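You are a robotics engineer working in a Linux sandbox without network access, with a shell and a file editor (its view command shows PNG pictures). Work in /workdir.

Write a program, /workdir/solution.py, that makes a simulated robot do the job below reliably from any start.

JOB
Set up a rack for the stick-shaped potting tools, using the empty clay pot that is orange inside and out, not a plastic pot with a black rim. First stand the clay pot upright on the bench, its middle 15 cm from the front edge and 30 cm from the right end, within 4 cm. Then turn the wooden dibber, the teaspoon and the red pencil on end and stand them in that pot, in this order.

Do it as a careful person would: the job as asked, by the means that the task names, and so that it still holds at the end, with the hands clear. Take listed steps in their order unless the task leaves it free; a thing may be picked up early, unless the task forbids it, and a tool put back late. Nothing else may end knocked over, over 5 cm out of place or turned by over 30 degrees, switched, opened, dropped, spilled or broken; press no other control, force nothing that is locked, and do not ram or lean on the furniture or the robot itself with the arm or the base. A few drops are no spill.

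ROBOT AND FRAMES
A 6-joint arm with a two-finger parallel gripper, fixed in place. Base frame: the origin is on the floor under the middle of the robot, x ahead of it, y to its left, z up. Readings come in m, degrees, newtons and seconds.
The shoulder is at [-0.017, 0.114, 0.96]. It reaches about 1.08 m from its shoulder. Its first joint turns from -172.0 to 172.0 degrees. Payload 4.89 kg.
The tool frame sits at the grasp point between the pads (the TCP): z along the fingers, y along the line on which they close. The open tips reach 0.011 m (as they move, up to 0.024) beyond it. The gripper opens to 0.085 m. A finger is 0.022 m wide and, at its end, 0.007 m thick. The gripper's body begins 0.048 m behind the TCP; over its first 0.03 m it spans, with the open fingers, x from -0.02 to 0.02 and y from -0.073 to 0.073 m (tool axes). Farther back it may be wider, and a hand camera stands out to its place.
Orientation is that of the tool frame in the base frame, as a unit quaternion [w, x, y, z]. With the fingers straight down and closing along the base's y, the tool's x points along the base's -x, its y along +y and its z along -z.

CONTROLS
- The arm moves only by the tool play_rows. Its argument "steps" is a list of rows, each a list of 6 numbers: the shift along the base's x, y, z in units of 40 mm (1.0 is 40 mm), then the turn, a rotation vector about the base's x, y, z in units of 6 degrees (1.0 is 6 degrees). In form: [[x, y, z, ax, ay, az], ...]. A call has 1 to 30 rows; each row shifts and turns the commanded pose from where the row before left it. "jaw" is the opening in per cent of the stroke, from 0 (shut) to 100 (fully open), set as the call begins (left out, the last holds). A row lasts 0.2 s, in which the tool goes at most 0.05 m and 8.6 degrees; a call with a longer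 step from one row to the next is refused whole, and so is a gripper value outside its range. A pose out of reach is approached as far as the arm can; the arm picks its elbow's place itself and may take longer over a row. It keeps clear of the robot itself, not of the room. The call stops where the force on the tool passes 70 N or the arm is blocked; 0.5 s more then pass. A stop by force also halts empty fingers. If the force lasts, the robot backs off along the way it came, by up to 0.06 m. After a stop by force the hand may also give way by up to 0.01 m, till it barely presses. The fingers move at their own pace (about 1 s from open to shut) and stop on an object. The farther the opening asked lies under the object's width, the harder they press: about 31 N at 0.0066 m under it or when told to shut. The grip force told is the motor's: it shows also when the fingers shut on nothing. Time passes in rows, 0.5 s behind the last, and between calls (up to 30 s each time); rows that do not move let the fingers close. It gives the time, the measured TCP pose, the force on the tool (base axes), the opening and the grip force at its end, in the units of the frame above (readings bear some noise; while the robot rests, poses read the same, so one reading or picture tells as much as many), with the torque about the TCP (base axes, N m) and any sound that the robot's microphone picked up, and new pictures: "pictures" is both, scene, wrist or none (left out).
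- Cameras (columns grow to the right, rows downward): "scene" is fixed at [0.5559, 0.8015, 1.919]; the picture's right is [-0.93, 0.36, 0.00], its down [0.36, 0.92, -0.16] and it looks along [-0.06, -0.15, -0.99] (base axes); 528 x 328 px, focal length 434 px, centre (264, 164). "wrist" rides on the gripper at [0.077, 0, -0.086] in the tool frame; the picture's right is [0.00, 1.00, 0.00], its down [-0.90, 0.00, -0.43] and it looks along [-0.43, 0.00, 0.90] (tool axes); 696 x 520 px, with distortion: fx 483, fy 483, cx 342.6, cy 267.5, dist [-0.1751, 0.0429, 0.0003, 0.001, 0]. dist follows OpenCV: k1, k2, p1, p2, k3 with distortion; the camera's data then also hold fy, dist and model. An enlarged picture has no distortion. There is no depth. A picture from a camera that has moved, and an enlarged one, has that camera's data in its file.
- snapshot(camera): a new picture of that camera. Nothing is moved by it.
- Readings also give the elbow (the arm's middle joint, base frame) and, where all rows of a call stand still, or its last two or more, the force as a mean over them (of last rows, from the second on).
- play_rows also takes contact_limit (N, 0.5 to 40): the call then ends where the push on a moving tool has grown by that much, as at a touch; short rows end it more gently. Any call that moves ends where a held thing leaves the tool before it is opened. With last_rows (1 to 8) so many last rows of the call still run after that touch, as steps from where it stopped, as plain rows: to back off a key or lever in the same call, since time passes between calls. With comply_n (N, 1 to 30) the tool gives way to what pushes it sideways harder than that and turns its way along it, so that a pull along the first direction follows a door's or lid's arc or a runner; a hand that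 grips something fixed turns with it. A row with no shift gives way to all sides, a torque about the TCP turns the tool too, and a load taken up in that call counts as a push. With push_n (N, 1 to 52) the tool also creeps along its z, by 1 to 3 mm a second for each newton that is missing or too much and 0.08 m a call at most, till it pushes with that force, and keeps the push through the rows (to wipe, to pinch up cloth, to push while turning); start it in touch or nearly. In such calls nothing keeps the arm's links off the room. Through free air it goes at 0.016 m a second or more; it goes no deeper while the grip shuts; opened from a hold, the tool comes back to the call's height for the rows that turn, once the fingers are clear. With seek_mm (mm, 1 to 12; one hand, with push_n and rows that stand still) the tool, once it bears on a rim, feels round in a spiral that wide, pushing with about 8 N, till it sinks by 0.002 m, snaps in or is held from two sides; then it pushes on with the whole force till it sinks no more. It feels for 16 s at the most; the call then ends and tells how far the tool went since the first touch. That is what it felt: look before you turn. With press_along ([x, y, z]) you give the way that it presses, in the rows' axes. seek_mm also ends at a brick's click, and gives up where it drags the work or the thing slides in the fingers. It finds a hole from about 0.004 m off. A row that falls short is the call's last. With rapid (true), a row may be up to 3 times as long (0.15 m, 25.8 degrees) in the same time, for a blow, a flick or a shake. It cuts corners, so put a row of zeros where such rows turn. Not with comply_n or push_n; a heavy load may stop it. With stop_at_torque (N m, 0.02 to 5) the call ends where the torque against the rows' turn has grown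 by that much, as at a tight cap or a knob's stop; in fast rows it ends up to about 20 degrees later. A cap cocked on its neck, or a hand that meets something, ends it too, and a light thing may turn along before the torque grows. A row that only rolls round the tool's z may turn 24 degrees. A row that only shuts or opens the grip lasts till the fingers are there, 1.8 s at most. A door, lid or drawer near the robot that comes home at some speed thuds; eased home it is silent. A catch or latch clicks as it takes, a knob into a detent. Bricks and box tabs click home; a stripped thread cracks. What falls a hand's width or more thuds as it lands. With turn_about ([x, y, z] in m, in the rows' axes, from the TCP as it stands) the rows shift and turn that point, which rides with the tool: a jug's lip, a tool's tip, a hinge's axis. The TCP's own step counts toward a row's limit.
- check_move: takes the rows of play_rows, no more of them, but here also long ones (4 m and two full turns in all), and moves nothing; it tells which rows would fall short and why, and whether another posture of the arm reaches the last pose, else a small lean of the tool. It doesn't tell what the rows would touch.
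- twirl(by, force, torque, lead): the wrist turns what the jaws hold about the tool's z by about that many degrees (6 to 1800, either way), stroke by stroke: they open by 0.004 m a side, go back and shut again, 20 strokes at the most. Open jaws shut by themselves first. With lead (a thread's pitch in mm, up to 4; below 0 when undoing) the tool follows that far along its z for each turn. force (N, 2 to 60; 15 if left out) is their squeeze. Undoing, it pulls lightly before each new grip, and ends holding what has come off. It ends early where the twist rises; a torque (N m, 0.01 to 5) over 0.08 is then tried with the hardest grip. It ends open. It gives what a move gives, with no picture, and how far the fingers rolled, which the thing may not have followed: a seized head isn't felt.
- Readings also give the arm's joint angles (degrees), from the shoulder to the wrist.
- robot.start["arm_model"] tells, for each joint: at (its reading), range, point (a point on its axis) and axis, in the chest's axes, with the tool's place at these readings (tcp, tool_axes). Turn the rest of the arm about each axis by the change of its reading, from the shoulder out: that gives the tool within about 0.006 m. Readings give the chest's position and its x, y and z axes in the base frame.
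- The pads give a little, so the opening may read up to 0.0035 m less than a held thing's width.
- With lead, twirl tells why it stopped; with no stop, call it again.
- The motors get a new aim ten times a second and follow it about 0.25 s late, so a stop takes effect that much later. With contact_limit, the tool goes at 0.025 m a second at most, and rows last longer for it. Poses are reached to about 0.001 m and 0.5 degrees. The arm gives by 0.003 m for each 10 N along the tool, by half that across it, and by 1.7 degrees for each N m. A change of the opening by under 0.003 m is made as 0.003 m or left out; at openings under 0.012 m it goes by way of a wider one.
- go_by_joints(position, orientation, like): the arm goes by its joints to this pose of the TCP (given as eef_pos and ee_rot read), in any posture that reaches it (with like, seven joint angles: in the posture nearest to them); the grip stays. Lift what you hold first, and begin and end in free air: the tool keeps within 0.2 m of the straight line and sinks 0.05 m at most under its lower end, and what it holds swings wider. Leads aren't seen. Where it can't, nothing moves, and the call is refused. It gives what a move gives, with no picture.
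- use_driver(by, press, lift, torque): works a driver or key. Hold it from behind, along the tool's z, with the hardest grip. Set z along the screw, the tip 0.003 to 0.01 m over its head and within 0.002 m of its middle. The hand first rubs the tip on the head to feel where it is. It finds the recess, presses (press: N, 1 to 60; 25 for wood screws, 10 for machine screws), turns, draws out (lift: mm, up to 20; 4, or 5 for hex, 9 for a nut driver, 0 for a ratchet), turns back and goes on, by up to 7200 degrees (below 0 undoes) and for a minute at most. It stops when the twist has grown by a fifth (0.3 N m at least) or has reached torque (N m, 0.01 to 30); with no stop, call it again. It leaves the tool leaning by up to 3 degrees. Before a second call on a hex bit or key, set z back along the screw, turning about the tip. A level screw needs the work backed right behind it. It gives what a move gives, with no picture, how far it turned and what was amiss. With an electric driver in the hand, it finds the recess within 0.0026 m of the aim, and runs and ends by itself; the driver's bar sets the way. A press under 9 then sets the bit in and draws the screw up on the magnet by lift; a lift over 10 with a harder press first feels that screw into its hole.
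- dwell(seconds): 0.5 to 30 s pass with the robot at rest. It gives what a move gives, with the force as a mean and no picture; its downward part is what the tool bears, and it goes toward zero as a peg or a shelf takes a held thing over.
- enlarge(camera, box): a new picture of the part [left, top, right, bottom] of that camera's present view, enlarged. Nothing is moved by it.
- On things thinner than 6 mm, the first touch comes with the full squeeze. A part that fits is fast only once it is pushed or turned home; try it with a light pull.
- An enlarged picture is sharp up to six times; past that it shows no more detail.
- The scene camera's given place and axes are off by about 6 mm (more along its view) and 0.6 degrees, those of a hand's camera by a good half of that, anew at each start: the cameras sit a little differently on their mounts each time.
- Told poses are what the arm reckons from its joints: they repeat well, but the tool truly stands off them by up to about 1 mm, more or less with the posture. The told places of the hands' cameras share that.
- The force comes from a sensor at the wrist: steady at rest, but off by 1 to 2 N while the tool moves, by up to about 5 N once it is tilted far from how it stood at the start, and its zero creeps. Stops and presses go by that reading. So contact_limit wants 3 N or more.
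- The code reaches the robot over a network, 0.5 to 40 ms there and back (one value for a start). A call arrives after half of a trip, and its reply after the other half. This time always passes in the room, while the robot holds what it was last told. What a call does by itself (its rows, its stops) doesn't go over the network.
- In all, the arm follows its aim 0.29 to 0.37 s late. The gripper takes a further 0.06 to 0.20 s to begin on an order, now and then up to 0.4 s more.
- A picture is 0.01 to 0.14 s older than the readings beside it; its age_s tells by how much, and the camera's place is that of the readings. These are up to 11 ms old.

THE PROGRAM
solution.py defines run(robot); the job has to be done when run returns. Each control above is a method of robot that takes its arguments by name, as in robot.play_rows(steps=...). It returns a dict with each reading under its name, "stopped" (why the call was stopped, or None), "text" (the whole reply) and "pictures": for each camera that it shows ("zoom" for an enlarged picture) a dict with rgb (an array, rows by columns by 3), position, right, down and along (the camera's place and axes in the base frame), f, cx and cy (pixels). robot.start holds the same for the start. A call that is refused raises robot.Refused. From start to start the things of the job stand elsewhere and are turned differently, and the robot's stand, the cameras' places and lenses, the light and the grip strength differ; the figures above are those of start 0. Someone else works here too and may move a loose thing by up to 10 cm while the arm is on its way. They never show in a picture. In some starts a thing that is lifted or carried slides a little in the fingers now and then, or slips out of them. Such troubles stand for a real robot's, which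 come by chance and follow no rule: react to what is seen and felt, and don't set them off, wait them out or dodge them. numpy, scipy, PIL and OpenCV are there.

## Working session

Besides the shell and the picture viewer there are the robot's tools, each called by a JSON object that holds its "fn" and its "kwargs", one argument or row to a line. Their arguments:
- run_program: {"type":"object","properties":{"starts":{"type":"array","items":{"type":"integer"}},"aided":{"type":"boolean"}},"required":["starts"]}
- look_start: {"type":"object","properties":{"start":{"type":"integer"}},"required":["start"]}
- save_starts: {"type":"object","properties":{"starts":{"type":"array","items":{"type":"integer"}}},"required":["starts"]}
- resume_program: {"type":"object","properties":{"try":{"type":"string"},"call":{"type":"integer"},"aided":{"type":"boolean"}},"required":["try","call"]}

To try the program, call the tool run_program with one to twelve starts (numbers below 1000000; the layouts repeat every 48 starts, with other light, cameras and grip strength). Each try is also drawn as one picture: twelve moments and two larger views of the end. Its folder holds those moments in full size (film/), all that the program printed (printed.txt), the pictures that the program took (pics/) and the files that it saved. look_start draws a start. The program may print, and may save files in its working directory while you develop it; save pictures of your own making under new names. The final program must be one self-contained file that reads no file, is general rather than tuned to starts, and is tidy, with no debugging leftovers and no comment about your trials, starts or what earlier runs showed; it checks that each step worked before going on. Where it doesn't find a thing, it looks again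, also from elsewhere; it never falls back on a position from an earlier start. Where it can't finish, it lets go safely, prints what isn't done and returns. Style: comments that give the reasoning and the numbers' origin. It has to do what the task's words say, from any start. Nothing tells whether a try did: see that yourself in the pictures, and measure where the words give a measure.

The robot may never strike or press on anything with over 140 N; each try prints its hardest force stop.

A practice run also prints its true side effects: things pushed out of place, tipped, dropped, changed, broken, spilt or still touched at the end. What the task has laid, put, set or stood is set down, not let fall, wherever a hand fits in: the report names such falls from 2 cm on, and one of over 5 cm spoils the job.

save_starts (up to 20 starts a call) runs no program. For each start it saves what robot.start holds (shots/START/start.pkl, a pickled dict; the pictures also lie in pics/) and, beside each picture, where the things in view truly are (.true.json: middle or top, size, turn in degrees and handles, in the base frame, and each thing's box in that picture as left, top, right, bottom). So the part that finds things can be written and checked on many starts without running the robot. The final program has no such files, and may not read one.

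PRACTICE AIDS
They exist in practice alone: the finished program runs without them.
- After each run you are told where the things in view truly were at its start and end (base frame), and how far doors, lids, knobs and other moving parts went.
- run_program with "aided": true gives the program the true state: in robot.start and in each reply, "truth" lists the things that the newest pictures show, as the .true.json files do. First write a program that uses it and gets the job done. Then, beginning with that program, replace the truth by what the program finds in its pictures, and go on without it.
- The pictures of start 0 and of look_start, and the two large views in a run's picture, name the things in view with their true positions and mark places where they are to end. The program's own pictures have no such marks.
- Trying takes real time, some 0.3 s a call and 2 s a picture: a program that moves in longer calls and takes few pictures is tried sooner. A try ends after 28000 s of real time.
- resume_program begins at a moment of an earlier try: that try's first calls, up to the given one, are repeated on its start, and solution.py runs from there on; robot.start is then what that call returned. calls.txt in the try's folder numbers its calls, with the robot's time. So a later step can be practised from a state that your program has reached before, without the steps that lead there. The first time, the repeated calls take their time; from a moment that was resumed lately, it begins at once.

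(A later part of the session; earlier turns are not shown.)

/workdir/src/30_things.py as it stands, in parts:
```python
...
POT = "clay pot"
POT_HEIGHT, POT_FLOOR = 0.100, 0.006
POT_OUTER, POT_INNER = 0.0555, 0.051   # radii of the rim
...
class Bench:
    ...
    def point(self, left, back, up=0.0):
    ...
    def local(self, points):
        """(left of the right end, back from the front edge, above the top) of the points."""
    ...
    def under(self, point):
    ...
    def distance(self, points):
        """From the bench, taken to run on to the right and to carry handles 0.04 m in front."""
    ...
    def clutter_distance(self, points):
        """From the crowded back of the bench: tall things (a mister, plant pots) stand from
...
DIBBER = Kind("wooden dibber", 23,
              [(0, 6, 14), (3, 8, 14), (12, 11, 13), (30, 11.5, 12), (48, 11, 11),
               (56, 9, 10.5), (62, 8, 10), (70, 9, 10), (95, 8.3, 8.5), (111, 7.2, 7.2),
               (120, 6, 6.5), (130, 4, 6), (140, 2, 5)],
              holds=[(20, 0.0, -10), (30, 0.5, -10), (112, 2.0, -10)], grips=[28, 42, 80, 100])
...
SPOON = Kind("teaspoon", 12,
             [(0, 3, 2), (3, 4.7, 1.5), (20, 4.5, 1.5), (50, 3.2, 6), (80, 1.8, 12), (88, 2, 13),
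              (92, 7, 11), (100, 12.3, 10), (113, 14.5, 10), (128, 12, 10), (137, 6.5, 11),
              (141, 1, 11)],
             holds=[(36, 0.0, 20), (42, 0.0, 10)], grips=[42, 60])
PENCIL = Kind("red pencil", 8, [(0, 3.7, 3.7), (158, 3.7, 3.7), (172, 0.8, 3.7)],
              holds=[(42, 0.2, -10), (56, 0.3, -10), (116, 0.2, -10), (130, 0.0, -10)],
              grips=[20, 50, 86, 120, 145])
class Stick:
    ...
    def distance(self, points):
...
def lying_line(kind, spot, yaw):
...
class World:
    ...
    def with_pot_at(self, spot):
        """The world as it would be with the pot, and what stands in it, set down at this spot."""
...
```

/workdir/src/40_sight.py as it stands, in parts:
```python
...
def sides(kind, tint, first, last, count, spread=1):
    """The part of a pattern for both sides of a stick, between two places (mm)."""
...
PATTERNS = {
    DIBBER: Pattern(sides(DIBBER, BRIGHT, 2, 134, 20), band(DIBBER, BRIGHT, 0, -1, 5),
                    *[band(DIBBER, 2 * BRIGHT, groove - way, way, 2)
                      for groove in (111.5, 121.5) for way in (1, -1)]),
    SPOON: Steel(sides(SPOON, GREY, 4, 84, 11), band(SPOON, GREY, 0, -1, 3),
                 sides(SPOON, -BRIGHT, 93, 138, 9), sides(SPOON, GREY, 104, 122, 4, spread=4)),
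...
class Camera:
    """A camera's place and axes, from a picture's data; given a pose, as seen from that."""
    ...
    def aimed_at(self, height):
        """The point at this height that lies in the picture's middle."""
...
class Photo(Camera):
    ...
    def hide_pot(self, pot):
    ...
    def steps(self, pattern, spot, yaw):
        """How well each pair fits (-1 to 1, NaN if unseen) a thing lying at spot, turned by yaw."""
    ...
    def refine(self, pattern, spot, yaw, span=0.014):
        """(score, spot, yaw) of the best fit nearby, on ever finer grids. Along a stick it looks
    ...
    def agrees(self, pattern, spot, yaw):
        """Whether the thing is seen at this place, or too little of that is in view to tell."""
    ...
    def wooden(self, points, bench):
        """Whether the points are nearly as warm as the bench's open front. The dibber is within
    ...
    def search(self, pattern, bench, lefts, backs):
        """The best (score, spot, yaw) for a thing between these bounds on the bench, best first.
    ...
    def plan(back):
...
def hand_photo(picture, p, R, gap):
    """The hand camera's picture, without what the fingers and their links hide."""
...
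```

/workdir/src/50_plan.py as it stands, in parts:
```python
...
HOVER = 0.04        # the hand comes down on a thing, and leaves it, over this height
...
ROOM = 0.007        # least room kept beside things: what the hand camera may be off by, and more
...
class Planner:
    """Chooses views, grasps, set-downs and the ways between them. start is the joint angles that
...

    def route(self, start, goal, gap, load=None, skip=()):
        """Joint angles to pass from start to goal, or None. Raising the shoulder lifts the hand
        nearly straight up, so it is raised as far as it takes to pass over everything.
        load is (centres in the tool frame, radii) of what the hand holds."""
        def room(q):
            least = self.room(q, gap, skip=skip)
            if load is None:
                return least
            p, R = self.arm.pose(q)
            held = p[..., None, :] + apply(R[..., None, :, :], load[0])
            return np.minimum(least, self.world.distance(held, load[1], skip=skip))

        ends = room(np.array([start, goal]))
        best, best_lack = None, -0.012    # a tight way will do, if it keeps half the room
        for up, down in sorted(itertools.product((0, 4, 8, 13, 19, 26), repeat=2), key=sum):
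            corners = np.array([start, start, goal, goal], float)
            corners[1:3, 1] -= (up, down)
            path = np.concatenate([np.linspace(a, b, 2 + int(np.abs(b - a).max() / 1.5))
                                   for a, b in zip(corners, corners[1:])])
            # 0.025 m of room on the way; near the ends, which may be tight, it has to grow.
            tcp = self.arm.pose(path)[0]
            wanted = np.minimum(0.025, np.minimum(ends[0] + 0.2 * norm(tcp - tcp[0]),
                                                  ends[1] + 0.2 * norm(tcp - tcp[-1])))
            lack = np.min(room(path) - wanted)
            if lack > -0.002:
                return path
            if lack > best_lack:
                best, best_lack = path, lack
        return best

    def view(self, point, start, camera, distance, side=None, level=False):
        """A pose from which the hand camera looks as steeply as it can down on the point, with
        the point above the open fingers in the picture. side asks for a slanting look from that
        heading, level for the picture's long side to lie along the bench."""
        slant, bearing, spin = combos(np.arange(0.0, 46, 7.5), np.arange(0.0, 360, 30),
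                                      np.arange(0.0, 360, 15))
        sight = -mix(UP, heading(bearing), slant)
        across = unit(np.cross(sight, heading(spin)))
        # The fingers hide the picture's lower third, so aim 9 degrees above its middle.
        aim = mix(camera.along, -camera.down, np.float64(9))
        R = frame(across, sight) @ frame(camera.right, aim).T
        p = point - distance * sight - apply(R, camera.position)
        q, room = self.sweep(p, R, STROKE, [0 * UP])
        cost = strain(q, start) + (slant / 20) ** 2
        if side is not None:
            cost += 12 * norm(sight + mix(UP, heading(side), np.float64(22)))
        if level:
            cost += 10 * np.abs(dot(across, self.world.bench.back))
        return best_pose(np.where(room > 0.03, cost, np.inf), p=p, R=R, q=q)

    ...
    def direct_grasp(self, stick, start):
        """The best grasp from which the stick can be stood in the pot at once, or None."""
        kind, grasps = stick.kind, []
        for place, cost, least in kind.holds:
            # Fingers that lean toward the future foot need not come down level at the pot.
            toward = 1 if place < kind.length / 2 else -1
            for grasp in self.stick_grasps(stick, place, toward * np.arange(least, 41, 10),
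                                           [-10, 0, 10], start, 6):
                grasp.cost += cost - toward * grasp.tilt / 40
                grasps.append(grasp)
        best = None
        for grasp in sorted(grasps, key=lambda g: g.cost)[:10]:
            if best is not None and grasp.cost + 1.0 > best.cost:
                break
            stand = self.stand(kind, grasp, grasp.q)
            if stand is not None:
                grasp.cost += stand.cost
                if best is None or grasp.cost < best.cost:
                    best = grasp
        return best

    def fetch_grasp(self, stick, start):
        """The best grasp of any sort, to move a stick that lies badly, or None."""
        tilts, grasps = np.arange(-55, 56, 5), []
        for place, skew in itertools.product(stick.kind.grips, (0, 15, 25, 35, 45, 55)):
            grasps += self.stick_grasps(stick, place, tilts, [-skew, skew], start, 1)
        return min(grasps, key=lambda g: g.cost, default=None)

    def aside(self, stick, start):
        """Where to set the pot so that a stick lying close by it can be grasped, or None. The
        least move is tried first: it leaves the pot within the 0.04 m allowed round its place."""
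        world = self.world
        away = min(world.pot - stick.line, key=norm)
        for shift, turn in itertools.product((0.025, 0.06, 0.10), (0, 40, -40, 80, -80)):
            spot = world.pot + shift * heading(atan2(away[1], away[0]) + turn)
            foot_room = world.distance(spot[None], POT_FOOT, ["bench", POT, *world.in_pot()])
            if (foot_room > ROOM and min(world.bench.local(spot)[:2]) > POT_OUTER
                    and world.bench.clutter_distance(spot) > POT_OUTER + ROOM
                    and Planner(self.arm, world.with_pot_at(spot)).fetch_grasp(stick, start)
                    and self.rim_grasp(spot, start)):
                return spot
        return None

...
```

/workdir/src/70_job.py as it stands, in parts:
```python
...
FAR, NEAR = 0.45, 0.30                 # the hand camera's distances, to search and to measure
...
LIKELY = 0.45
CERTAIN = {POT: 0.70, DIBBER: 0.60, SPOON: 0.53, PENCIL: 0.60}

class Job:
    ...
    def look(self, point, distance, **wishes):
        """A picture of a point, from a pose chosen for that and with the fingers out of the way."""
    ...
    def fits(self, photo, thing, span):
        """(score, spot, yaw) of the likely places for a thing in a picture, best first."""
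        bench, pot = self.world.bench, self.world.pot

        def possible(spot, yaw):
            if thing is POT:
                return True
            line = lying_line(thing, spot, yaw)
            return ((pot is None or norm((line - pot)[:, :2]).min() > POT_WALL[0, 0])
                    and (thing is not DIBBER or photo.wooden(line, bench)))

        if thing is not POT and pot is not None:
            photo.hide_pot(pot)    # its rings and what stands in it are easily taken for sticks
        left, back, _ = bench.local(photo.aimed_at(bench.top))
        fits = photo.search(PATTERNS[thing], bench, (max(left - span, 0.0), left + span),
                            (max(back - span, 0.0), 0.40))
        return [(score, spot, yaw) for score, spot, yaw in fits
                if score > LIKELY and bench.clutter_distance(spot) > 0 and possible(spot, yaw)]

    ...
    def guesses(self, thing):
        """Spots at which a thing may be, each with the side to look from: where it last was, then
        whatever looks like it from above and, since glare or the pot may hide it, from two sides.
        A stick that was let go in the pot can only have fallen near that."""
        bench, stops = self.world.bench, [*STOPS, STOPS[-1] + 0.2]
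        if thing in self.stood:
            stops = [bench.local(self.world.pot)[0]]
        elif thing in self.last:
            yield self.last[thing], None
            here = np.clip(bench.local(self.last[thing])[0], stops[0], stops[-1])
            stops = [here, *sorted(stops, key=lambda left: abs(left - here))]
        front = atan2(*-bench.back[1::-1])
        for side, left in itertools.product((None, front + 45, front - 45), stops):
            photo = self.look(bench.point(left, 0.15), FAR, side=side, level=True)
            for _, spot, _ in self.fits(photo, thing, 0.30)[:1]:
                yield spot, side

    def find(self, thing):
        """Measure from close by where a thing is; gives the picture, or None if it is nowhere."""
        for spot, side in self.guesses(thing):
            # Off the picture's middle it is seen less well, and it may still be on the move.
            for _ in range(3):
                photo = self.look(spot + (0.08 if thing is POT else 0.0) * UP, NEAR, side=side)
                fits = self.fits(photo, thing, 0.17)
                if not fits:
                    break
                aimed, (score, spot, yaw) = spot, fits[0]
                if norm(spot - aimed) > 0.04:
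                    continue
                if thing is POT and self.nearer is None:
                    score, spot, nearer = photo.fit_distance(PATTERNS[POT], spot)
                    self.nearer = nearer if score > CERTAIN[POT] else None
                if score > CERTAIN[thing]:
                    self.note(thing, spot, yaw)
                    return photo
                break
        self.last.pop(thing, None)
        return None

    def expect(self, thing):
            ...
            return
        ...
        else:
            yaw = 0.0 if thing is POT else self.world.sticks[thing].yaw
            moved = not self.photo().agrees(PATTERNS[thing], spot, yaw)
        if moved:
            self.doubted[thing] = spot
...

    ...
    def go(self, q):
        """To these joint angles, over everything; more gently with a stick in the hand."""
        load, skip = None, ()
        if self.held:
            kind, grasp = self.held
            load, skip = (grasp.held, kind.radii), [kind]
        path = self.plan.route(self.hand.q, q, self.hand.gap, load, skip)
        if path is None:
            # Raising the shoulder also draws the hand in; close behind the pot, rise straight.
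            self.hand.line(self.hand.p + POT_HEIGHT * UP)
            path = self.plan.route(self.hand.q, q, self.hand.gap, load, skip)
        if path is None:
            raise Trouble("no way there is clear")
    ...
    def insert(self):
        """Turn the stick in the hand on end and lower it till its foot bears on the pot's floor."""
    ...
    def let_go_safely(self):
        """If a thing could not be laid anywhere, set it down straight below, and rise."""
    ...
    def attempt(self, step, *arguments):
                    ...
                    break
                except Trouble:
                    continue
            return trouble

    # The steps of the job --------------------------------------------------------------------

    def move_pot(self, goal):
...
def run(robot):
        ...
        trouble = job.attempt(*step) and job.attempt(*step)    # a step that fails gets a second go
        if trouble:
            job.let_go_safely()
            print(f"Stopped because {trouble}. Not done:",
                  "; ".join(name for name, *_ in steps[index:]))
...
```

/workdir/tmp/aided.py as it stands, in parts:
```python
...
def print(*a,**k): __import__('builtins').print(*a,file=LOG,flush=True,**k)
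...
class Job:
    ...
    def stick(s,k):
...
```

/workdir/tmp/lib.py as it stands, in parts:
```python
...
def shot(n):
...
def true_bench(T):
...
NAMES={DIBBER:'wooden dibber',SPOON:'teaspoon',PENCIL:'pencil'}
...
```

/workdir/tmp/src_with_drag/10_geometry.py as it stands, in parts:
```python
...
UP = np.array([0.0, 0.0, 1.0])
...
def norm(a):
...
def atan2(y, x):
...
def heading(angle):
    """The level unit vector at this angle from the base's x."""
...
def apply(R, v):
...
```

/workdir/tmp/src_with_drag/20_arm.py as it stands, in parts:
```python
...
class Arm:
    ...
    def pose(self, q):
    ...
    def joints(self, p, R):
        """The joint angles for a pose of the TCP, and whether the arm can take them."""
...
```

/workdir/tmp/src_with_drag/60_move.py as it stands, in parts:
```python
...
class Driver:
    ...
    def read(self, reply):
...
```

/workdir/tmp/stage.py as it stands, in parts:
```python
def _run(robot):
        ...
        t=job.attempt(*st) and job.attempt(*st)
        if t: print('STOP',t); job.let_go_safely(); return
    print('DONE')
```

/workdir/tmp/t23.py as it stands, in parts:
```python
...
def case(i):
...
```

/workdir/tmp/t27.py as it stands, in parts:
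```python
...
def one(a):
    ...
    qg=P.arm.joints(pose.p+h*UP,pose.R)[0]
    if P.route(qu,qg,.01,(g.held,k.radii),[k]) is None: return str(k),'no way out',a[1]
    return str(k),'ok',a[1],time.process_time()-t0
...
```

View /workdir/tmp/a.png

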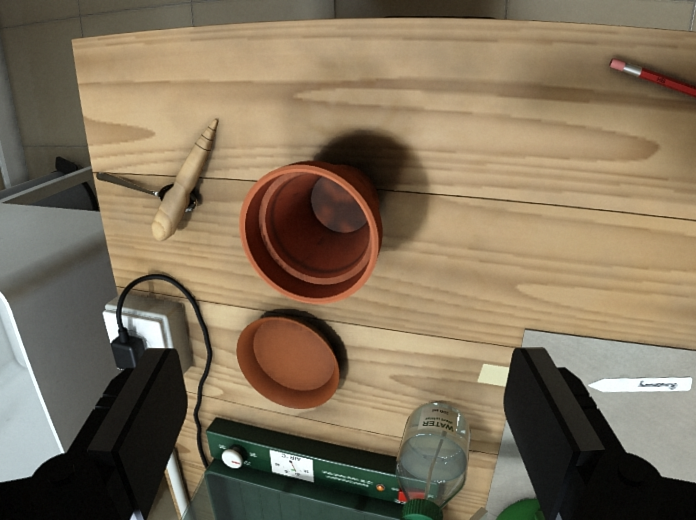

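```bash
cd /workdir && cat > tmp/t34.py <<'E'
import sys; sys.path.insert(0,'tmp')
from lib import *
import multiprocessing as mp
K={'wooden dibber':(DIBBER,'wooden dibber'),'teaspoon':(SPOON,'teaspoon'),'red pencil':(PENCIL,'pencil'),'clay pot':(POT,'clay pot')}
def work(f):
  rng=np.random.default_rng(0); R=[]
  for i,l in enumerate(pickle.load(open(f,'rb'))):
    n=l['tag'].split('/')[-1]
    if not n.startswith('expect') or l['pic']['rgb'].shape[1]<600: continue
    n=n[7:]; k,nm=K[n]
    if nm not in l['now'] or n not in l['last']: continue
    t=l['truth'][nm]; c=np.array(t['centre']); c[2]=.8; P=PATTERNS[k]
    if norm(c-l['last'][n])>.012: continue
    pic=l['pic']; ph=hand_photo(dict(pic,position=pic['position']+(l['nearer'] or 0)*np.array(pic['along'])),l['p'],l['R'],l['gap'])
    if k is not POT and 'clay pot' in l['last']: ph.hide_pot(l['last']['clay pot'])
    def m(spot,yaw):
        sc,sp,y=ph.refine(P,spot,yaw,.008); seen=np.isfinite(ph.steps(P,sp,y)).mean()
        return seen,sc/max(seen,.01),ph.refine(P,sp,y,.1)[0]-sc
    offs=[(rng.uniform(.025,.08)*heading(rng.uniform(0,360)),rng.uniform(-15,15))]+[(s*.04*heading(t['yaw']),0) for s in(1,-1)]
    R.append((n,f[5:16]+':'+str(i),m(l['last'][n],t['yaw']),[m(c+o,t['yaw']+d) for o,d in offs]))
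  return R
if __name__=='__main__':
    with mp.Pool(2) as M: R=sum(M.map(work,sorted(glob.glob('runs/01[89]*/log.pkl')+glob.glob('runs/02*/log.pkl'))),[])
    for n in K:
        T=np.array([r[2] for r in R if r[0]==n]); F=np.array([x for r in R if r[0]==n for x in r[3]])
        v=T[:,0]>=.4; w=F[:,0]>=.4
        print(n,len(T),'unseen',(~v).sum(),'true low',np.sort(T[v,1])[:6].round(2),'farther',np.sort(T[v,2])[-3:].round(2),'| false unseen',(~w).sum(),'of',len(F),[(th,int((w&(F[:,1]>th)&(F[:,2]<.15)).sum())) for th in(.33,.45,.5,.55)])
E
time OMP_NUM_THREADS=1 python3 tmp/t34.py
```

```text
wooden dibber 51 unseen 0 true low [0.36 0.36 0.37 0.38 0.38 0.4 ] farther [0.06 0.06 0.25] | false unseen 0 of 153 [(0.33, 7), (0.45, 4), (0.5, 2), (0.55, 1)]
teaspoon 66 unseen 1 true low [0.62 0.64 0.65 0.66 0.73 0.73] farther [0.01 0.01 0.04] | false unseen 4 of 198 [(0.33, 2), (0.45, 1), (0.5, 0), (0.55, 0)]
red pencil 50 unseen 0 true low [0.73 0.84 0.86 0.89 0.91 0.92] farther [0.01 0.08 0.11] | false unseen 4 of 150 [(0.33, 9), (0.45, 9), (0.5, 8), (0.55, 8)]
clay pot 50 unseen 0 true low [0.72 0.74 0.8  0.8  0.8  0.81] farther [0. 0. 0.] | false unseen 0 of 150 [(0.33, 1), (0.45, 0), (0.5, 0), (0.55, 0)]
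real	0m49.816s
user	1m16.072s
sys	0m19.535s
```

```bash
cd /workdir && cat > tmp/t35.py <<'E'
import sys; sys.path.insert(0,'tmp')
from lib import *
import multiprocessing as mp
D=pickle.load(open('/tmp/spoon.pkl','rb'))
def work(f):
    out=[]; L=pickle.load(open(f,'rb')); rng=np.random.default_rng(0)
    for i,l in enumerate(L):
        if l['pic']['rgb'].shape[1]<600 or not l['tag'].endswith('look') or 'potting bench' not in l['truth'] or rng.random()>.3: continue
        T=l['truth']; pic=l['pic']; bench=true_bench(T)
        ph=hand_photo(dict(pic,position=pic['position']+(l['nearer'] or 0)*np.array(pic['along'])),l['p'],l['R'],l['gap']); left,back,_=bench.local(ph.aimed_at(.8))
        pc=np.array(T['clay pot']['centre'])*[1,1,0]+.8*UP; ph.hide_pot(pc)
        for k in(DIBBER,PENCIL):
            t=T.get(NAMES[k])
            for s,spot,yaw in ph.search(PATTERNS[k],bench,(max(left-.3,0),left+.3),(0,.4)):
                line=lying_line(k,spot,yaw)
                if t and t['centre'][2]<.83 and norm(spot[:2]-t['centre'][:2])<.12: continue
                if norm((line-pc)[:,:2]).min()<.0325 or k is DIBBER and not ph.wooden(line,bench): continue
                out.append((str(k),bool(bench.clutter_distance(spot)>0),round(float(s),2),f[5:16]+':'+str(i),np.round(bench.local(spot)[:2],2).tolist(),round(float(norm(ph.aimed_at(.8)-ph.position)),2)))
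    return out
if __name__=='__main__':
    with mp.Pool(2) as M: R=sum(M.map(work,sorted(glob.glob('runs/01[89]*/log.pkl')+glob.glob('runs/02*/log.pkl'))),[])
    for k in('wooden dibber','red pencil'):
        for o in(True,False): print(k,'open' if o else 'clutter',*sorted([r[2:] for r in R if r[:2]==(k,o)])[-5:],sep='\n   ')
E
time OMP_NUM_THREADS=1 python3 tmp/t35.py 2>&1 | grep -v Warn
```

```text
wooden dibber
   open
   (0.53, '022_start69:19', [0.36, 0.3], 0.38)
   (0.53, '022_start69:19', [0.36, 0.3], 0.38)
   (0.53, '022_start73:24', [0.36, 0.3], 0.38)
   (0.53, '022_start73:24', [0.36, 0.3], 0.38)
   (0.53, '029_start1/:17', [0.28, 0.2], 0.3)
wooden dibber
   clutter
   (0.44, '022_start73:16', [0.12, 0.3], 0.3)
   (0.44, '022_start73:16', [0.13, 0.3], 0.3)
   (0.44, '029_start7/:16', [0.21, 0.3], 0.38)
   (0.44, '029_start7/:18', [0.2, 0.3], 0.38)
   (0.45, '022_start66:22', [0.12, 0.35], 0.39)
red pencil
   open
   (0.31, '022_start65:18', [0.44, 0.24], 0.39)
   (0.31, '022_start70:18', [0.17, 0.14], 0.39)
   (0.32, '022_start70:18', [0.16, 0.14], 0.39)
   (0.33, '029_start5/:17', [0.4, 0.2], 0.3)
   (0.33, '029_start5/:17', [0.4, 0.2], 0.3)
red pencil
   clutter
   (0.21, '029_start4/:23', [0.29, 0.3], 0.39)
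   (0.21, '029_start5/:55', [0.29, 0.31], 0.3)
   (0.25, '029_start8/:21', [0.33, 0.29], 0.38)
   (0.25, '029_start8/:21', [0.33, 0.29], 0.38)
   (0.29, '021_start61:25', [0.27, 0.29], 0.38)
real	1m46.480s
user	3m24.513s
sys	0m4.903s
```

```bash
cd /workdir && python3 - <<'E'
def sub(p,*pairs):
    s=open(p).read()
    for a,b in pairs:
        assert s.count(a)==1,(p,a,s.count(a)); s=s.replace(a,b)
    open(p,'w').write(s)
s=open('src/50_plan.py').read()
old=s[s.index('    def route(self'):s.index('    def view(self')]
new='''    def leads(self, q):
        """Joint paths that lead out of a tight place, by the pot's height: none, one back along
        the fingers and one straight up, as far as the arm can take them."""
        p, R = self.arm.pose(q)
        paths = [q[None]]
        for way in (-R[:, 2], UP):
            path, ok = self.arm.joints(p + np.linspace(0, POT_HEIGHT, 11)[:, None] * way, R)
            if ok.all() and np.abs(path - q).max() < 90:
                paths.append(path)
        return paths

    def route(self, start, goal, gap, load=None, skip=()):
        """Joint angles to pass from start to goal, or None. Raising the shoulder lifts the hand
        nearly straight up, so it is raised as far as it takes to pass over everything. That also
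        draws the hand in, so close by the pot a way may have to begin or end with a lead.
        load is (centres in the tool frame, radii) of what the hand holds."""
        def room(q):
            least = self.room(q, gap, skip=skip)
            if load is None:
                return least
            p, R = self.arm.pose(q)
            held = p[..., None, :] + apply(R[..., None, :, :], load[0])
            return np.minimum(least, self.world.distance(held, load[1], skip=skip))

        ends = room(np.array([start, goal]))
        best, best_lack = None, -0.012    # a tight way will do, if it keeps half the room
        for out, into in itertools.product(self.leads(start), self.leads(goal)):
            for up, down in sorted(itertools.product((0, 4, 8, 13, 19, 26), repeat=2), key=sum):
                corners = np.array([out[-1], out[-1], into[-1], into[-1]], float)
                corners[1:3, 1] -= (up, down)
                legs = [np.linspace(a, b, 2 + int(np.abs(b - a).max() / 1.5))
                        for a, b in zip(corners, corners[1:])]
                path = np.concatenate([out, *legs, into[::-1]])
                # 0.025 m of room on the way; near the ends, which may be tight, it has to grow.
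                tcp = self.arm.pose(path)[0]
                wanted = np.minimum(0.025, np.minimum(ends[0] + 0.2 * norm(tcp - tcp[0]),
                                                      ends[1] + 0.2 * norm(tcp - tcp[-1])))
                lack = np.min(room(path) - wanted)
                if lack > -0.002:
                    return path
                if lack > best_lack:
                    best, best_lack = path, lack
        return best

'''
sub('src/50_plan.py',(old,new))
sub('src/70_job.py',
('''            if thing is POT:
                return True
''','''            if thing is POT:
                return bench.clutter_distance(spot) > 0    # not the saucer, not the plant pots
'''),
('''        return [(score, spot, yaw) for score, spot, yaw in fits
                if score > LIKELY and bench.clutter_distance(spot) > 0 and possible(spot, yaw)]''',
'''        return [(score, spot, yaw) for score, spot, yaw in fits
                if score > LIKELY and possible(spot, yaw)]'''),
('SPOON: 0.53','SPOON: 0.55'),
('''        whatever looks like it from above and, since glare or the pot may hide it, from two sides.
        A stick that was let go in the pot can only have fallen near that."""''',
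'''        whatever looks like it from above, then round the pot's foot, and at last, since glare may
        hide it, from two sides. A stick that was let go in the pot can only have fallen near it."""'''),
('''        for side, left in itertools.product((None, front + 45, front - 45), stops):
            photo = self.look(bench.point(left, 0.15), FAR, side=side, level=True)
            for _, spot, _ in self.fits(photo, thing, 0.30)[:1]:
                yield spot, side
''','''        for side in (None, front + 45, front - 45):
            for left in stops:
                photo = self.look(bench.point(left, 0.15), FAR, side=side, level=True)
                for _, spot, _ in self.fits(photo, thing, 0.30)[:1]:
                    yield spot, side
            if side is None and thing is not POT and self.world.pot is not None:
                for bearing in front + np.arange(0, 360, 90):
                    yield self.world.pot + POT_OUTER * heading(bearing), None
'''),
('''            for _ in range(3):
                photo = self.look(spot + (0.08 if thing is POT else 0.0) * UP, NEAR, side=side)
''','''            for _ in range(3):
                photo = self.look_closely(thing, spot, side)
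'''),
('''    def find(self, thing):
''','''    def look_closely(self, thing, spot, side):
        """The pot is seen by its rim. That hides what lies under it, except from the outside."""
        if thing is POT:
            return self.look(spot + 0.08 * UP, NEAR, side=side)
        if self.world.pot is not None and norm(spot - self.world.pot) < POT_OUTER + 0.03:
            side = atan2(*(spot - self.world.pot)[1::-1])
        return self.look(spot, NEAR, side=side)

    def find(self, thing):
'''),
('''            yaw = 0.0 if thing is POT else self.world.sticks[thing].yaw
            moved = not self.photo().agrees(PATTERNS[thing], spot, yaw)
''','''            photo, yaw = self.photo(), 0.0
            if thing is not POT:
                photo.hide_pot(self.world.pot)
                yaw = self.world.sticks[thing].yaw
            moved = not photo.agrees(PATTERNS[thing], spot, yaw)
'''),
('''        if path is None:
            # Raising the shoulder also draws the hand in; close behind the pot, rise straight.
            self.hand.line(self.hand.p + POT_HEIGHT * UP)
            path = self.plan.route(self.hand.q, q, self.hand.gap, load, skip)
''',''))
E
awk 'length>100' src/*.py; time OMP_NUM_THREADS=1 python3 tmp/t27.py 240 0
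```

```text
[(('red pencil', 'no way in'), 3), (('red pencil', 'ok'), 77), (('teaspoon', 'no way in'), 4), (('teaspoon', 'no way out'), 4), (('teaspoon', 'none'), 1), (('teaspoon', 'ok'), 71), (('wooden dibber', 'no way out'), 1), (('wooden dibber', 'none'), 1), (('wooden dibber', 'ok'), 78)]
[('wooden dibber', 'no way out', 12), ('red pencil', 'no way in', 62), ('teaspoon', 'no way in', 76), ('red pencil', 'no way in', 86), ('teaspoon', 'no way in', 106), ('red pencil', 'no way in', 113), ('teaspoon', 'no way out', 115), ('teaspoon', 'no way out', 130), ('teaspoon', 'no way out', 157), ('teaspoon', 'no way in', 187), ('teaspoon', 'no way out', 211), ('teaspoon', 'no way in', 214)]
cpu max 5.0368453160000115
[]
[]
cpu max 0
real	3m57.948s
user	7m39.747s
sys	0m0.730s
```

```bash
cd /workdir && cat > tmp/t36.py <<'E'
import sys; sys.path.insert(0,'tmp')
from lib import *
import t23
for i in (12,62,76,86,106,113,115,130,157,187,211,214):
    P,k,st=t23.case(i); q=np.array([35,40,70,110,90,0.])
    s,T=shot(i%32); cam=Camera(s['pictures']['wrist'],np.array(s['eef_pos']),Rotation.from_quat(np.roll(s['ee_rot'],-1)).as_matrix())
    q=P.view(P.world.bench.under(st.middle),q,cam,.3).q
    g=P.direct_grasp(st,q); direct=not(g is None or g.cost>9); a=0
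    if not direct: g=P.fetch_grasp(st,q)
    if g is None: a=1; spot=P.aside(st,q); P=Planner(P.arm,P.world.with_pot_at(spot)); g=P.fetch_grasp(st,q)
    qh=P.arm.joints(g.p+HOVER*UP,g.R)[0]; qu=P.arm.joints(g.p_up,g.R)[0]
    print(i,k,'direct',direct,'aside',a,'tilt',g.tilt,'skew',g.skew,'q',g.q.round())
    for L in P.leads(qh)[1:]: print('   in ',(1e3*P.room(L,g.gap)).round().astype(int))
    for L in P.leads(qu)[1:]:
        p,R=P.arm.pose(L); print('   out',(1e3*P.room(L,.01,skip=[k])).round().astype(int),(1e3*P.world.distance(p[:,None]+apply(R[:,None],g.held),k.radii,[k])).round().astype(int))
E
python3 tmp/t36.py
```

```text
12 wooden dibber direct True aside 0 tilt 40.0 skew 10.0 q [ 12.  51.  78. 148.  54. 120.]
   in  [ 9 10 13 18 23 29 35 43 51 59 68]
   in  [ 9  4  1  1  0  5 12 19 27 36 46]
   out [25 27 30 35 39 43 48 55 62 69 77] [18 16 12 10  9  9  9 10 13 19 25]
   out [25 22 21 20 20 21 25 31 37 44 52] [18 14  9  8  8  7 11 17 26 34 44]
62 red pencil direct True aside 0 tilt -40.0 skew 0.0 q [13. 63. 41. 70. 66. 32.]
   in  [14  9  8  7  7  9 15 21 25 32 35]
   out [22 22 22 22 21 23 27 33 38 44 49] [34 30 25 23 22 22 22 26 32 39 48]
76 teaspoon direct False aside 1 tilt -20.0 skew 35.0 q [ 38.  67.  32.  90. 108. 116.]
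86 red pencil direct False aside 1 tilt 55.0 skew 25.0 q [13. 80. 14. 67. 40. 57.]
106 teaspoon direct False aside 1 tilt -20.0 skew 25.0 q [ 40.  73.  18.  79. 106. 128.]
113 red pencil direct False aside 1 tilt 55.0 skew 25.0 q [16. 74. 27. 75. 39. 59.]
115 teaspoon direct False aside 0 tilt -15.0 skew -25.0 q [23. 69. 26. 85. 79. 47.]
130 teaspoon direct False aside 0 tilt 5.0 skew 0.0 q [ 40.  74.  17.  88.  94. -51.]
157 teaspoon direct False aside 1 tilt -5.0 skew -25.0 q [ 35.  64.  37.  99.  94. 121.]
   in  [14 15 19 22 22 24 26 31 38 45 53]
   in  [14 14 17 20 19 20 22 27 33 41 49]
   out [18 19 22 27 30 30 33 37 42 49 57] [18 17 14  8  8  7  8 14 22 31 40]
   out [18 18 21 25 27 27 29 33 38 45 52] [18 17 13  8  7  6  7 12 20 29 37]
187 teaspoon direct False aside 1 tilt 35.0 skew -35.0 q [15. 60. 45. 79. 66. 40.]
   in  [ 7  2  0 -1 -2  3 10 18 27 36 45]
   out [15 12 11 10 10 11 16 23 31 38 47] [ 4  2 -4 -6 -7 -7 -1  8 17 27 36]
211 teaspoon direct True aside 0 tilt 30.0 skew 0.0 q [ 20.  53.  63. 112.  60.  82.]
   in  [11 11 13 17 21 24 30 37 45 53 62]
   in  [11  6  5  4  3  5 12 20 28 37 41]
   out [24 28 33 37 40 44 48 53 59 67 74] [23 17 13 12 12 11 12 16 21 27 35]
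   out [24 24 26 26 26 27 30 35 42 49 56] [23 17 14 13 13 12 15 20 27 35 43]
214 teaspoon direct False aside 0 tilt -5.0 skew -55.0 q [23. 71. 24. 93. 85. 70.]
```

```bash
cd /workdir && python3 - <<'E'
def sub(p,*pairs):
    s=open(p).read()
    for a,b in pairs:
        assert s.count(a)==1,(p,a,s.count(a)); s=s.replace(a,b)
    open(p,'w').write(s)
s=open('src/50_plan.py').read()
old=s[s.index('    def leads(self'):s.index('    def view(self')]
new='''    def leads(self, q, room):
        """Joint paths out of a tight place: none, one back along the fingers and one straight up.
        They run for the pot's height, or as far as the arm reaches with the least room kept."""
        p, R = self.arm.pose(q)
        paths = [q[None]]
        for way in (-R[:, 2], UP):
            path, ok = self.arm.joints(p + np.linspace(0, POT_HEIGHT, 11)[:, None] * way, R)
            ok &= (np.abs(path - q).max(axis=1) < 90) & (room(path) > min(room(q), ROOM) - 0.002)
            if ok[:3].all():
                paths.append(path[np.logical_and.accumulate(ok)])
        return paths

    def route(self, start, goal, gap, load=None):
        """Joint angles to pass from start to goal, or None. Raising the shoulder lifts the hand
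        nearly straight up, so it is raised as far as it takes to pass over everything. That also
        draws the hand in, so close by the pot a way may have to begin or end with a lead.
        load is (kind, grasp) of a stick in the hand."""
        def room(q):
            if load is None:
                return self.room(q, gap)
            (kind, grasp), (p, R) = load, self.arm.pose(q)
            held = p[..., None, :] + apply(R[..., None, :, :], grasp.held)
            return np.minimum(self.room(q, gap, skip=[kind]),
                              self.world.distance(held, kind.radii, [kind]))

        best, best_lack = None, -0.012    # a tight way will do, if it keeps half the room
        for out, into in itertools.product(self.leads(start, room), self.leads(goal, room)):
            ends = room(np.array([out[-1], into[-1]]))
            for up, down in sorted(itertools.product((0, 4, 8, 13, 19, 26), repeat=2), key=sum):
                corners = np.array([out[-1], out[-1], into[-1], into[-1]], float)
                corners[1:3, 1] -= (up, down)
                path = np.concatenate([np.linspace(a, b, 2 + int(np.abs(b - a).max() / 1.5))
                                       for a, b in zip(corners, corners[1:])])
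                # 0.025 m of room on the way; near the ends, which may be tight, it has to grow.
                tcp = self.arm.pose(path)[0]
                wanted = np.minimum(0.025, np.minimum(ends[0] + 0.2 * norm(tcp - tcp[0]),
                                                      ends[1] + 0.2 * norm(tcp - tcp[-1])))
                lack = np.min(room(path) - wanted)
                if lack > best_lack:
                    best, best_lack = np.concatenate([out, path, into[::-1]]), lack
                if lack > -0.002:
                    return best
        return best

    def accessible(self, kind, grasp, start):
        """Whether there is a way to a grasp, and one back with the stick in the hand."""
        over, lifted = self.arm.joints(np.array([grasp.p + HOVER * UP, grasp.p_up]), grasp.R)[0]
        return (self.route(start, over, grasp.gap) is not None
                and self.route(lifted, start, kind.thickness, (kind, grasp)) is not None)

'''
sub('src/50_plan.py',(old,new),
('''                if best is None or grasp.cost < best.cost:
                    best = grasp
''','''                if (best is None or grasp.cost < best.cost) and self.accessible(kind, grasp, start):
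                    best = grasp
'''),
('''        return min(grasps, key=lambda g: g.cost, default=None)
''','''        return next((grasp for grasp in sorted(grasps, key=lambda g: g.cost)[:5]
                     if self.accessible(stick.kind, grasp, start)), None)
'''))
sub('src/70_job.py',
('''        load, skip = None, ()
        if self.held:
            kind, grasp = self.held
            load, skip = (grasp.held, kind.radii), [kind]
        path = self.plan.route(self.hand.q, q, self.hand.gap, load, skip)
''','''        path = self.plan.route(self.hand.q, q, self.hand.gap, self.held)
'''))
E
sed -i 's/P.route(qu,qg,.01,(g.held,k.radii),\[k\])/P.route(qu,qg,.01,(k,g))/' tmp/t27.py
awk 'length>100' src/*.py; time OMP_NUM_THREADS=1 python3 tmp/t27.py 300 0
```

```text
[(('red pencil', 'none'), 1), (('red pencil', 'ok'), 99), (('teaspoon', 'no way out'), 1), (('teaspoon', 'none'), 1), (('teaspoon', 'ok'), 98), (('wooden dibber', 'none'), 2), (('wooden dibber', 'ok'), 98)]
[('teaspoon', 'no way out', 187)]
cpu max 7.166770122000003
[]
[]
cpu max 0
real	6m9.161s
user	12m5.141s
sys	0m4.696s
```

```bash
cd /workdir && python3 - <<'E'
def sub(p,*pairs):
    s=open(p).read()
    for a,b in pairs:
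        assert s.count(a)==1,(p,a,s.count(a)); s=s.replace(a,b)
    open(p,'w').write(s)
sub('src/50_plan.py',
('''        away = min(world.pot - stick.line, key=norm)
''','''        away = min(world.pot - stick.line, key=norm)
        if norm(away) > 0.20:    # farther off than the hand is wide, the pot is not the hindrance
            return None
'''))
sub('src/70_job.py',
('''                except Trouble:
                    continue
            return trouble
''','''                except Trouble:
                    continue
            else:
                self.let_go_safely()
            return trouble
'''),
('''        if trouble:
            job.let_go_safely()
            print(''','''        if trouble:
            print('''))
E
sed -i "s/print('STOP',t); job.let_go_safely(); return/print('STOP',t); return/" tmp/stage.py
cat >> tmp/dev.py <<'E'
_print=print
def print(*a,**k):
    if k.get('file') is None and a and str(a[0]).startswith('Setback'): return
    _print(*a,**k)
E
sh tmp/build.sh dev && cat tmp/stage.py >> solution.py; awk 'length>100' src/*.py; rm -rf runs/00*_start*/pics runs/01[0-7]*/pics; df -h /workdir | tail -1
```

```text
 1591 10161 81878 solution.py
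/dev/vda        252G  5.9G   76G   8% /
```

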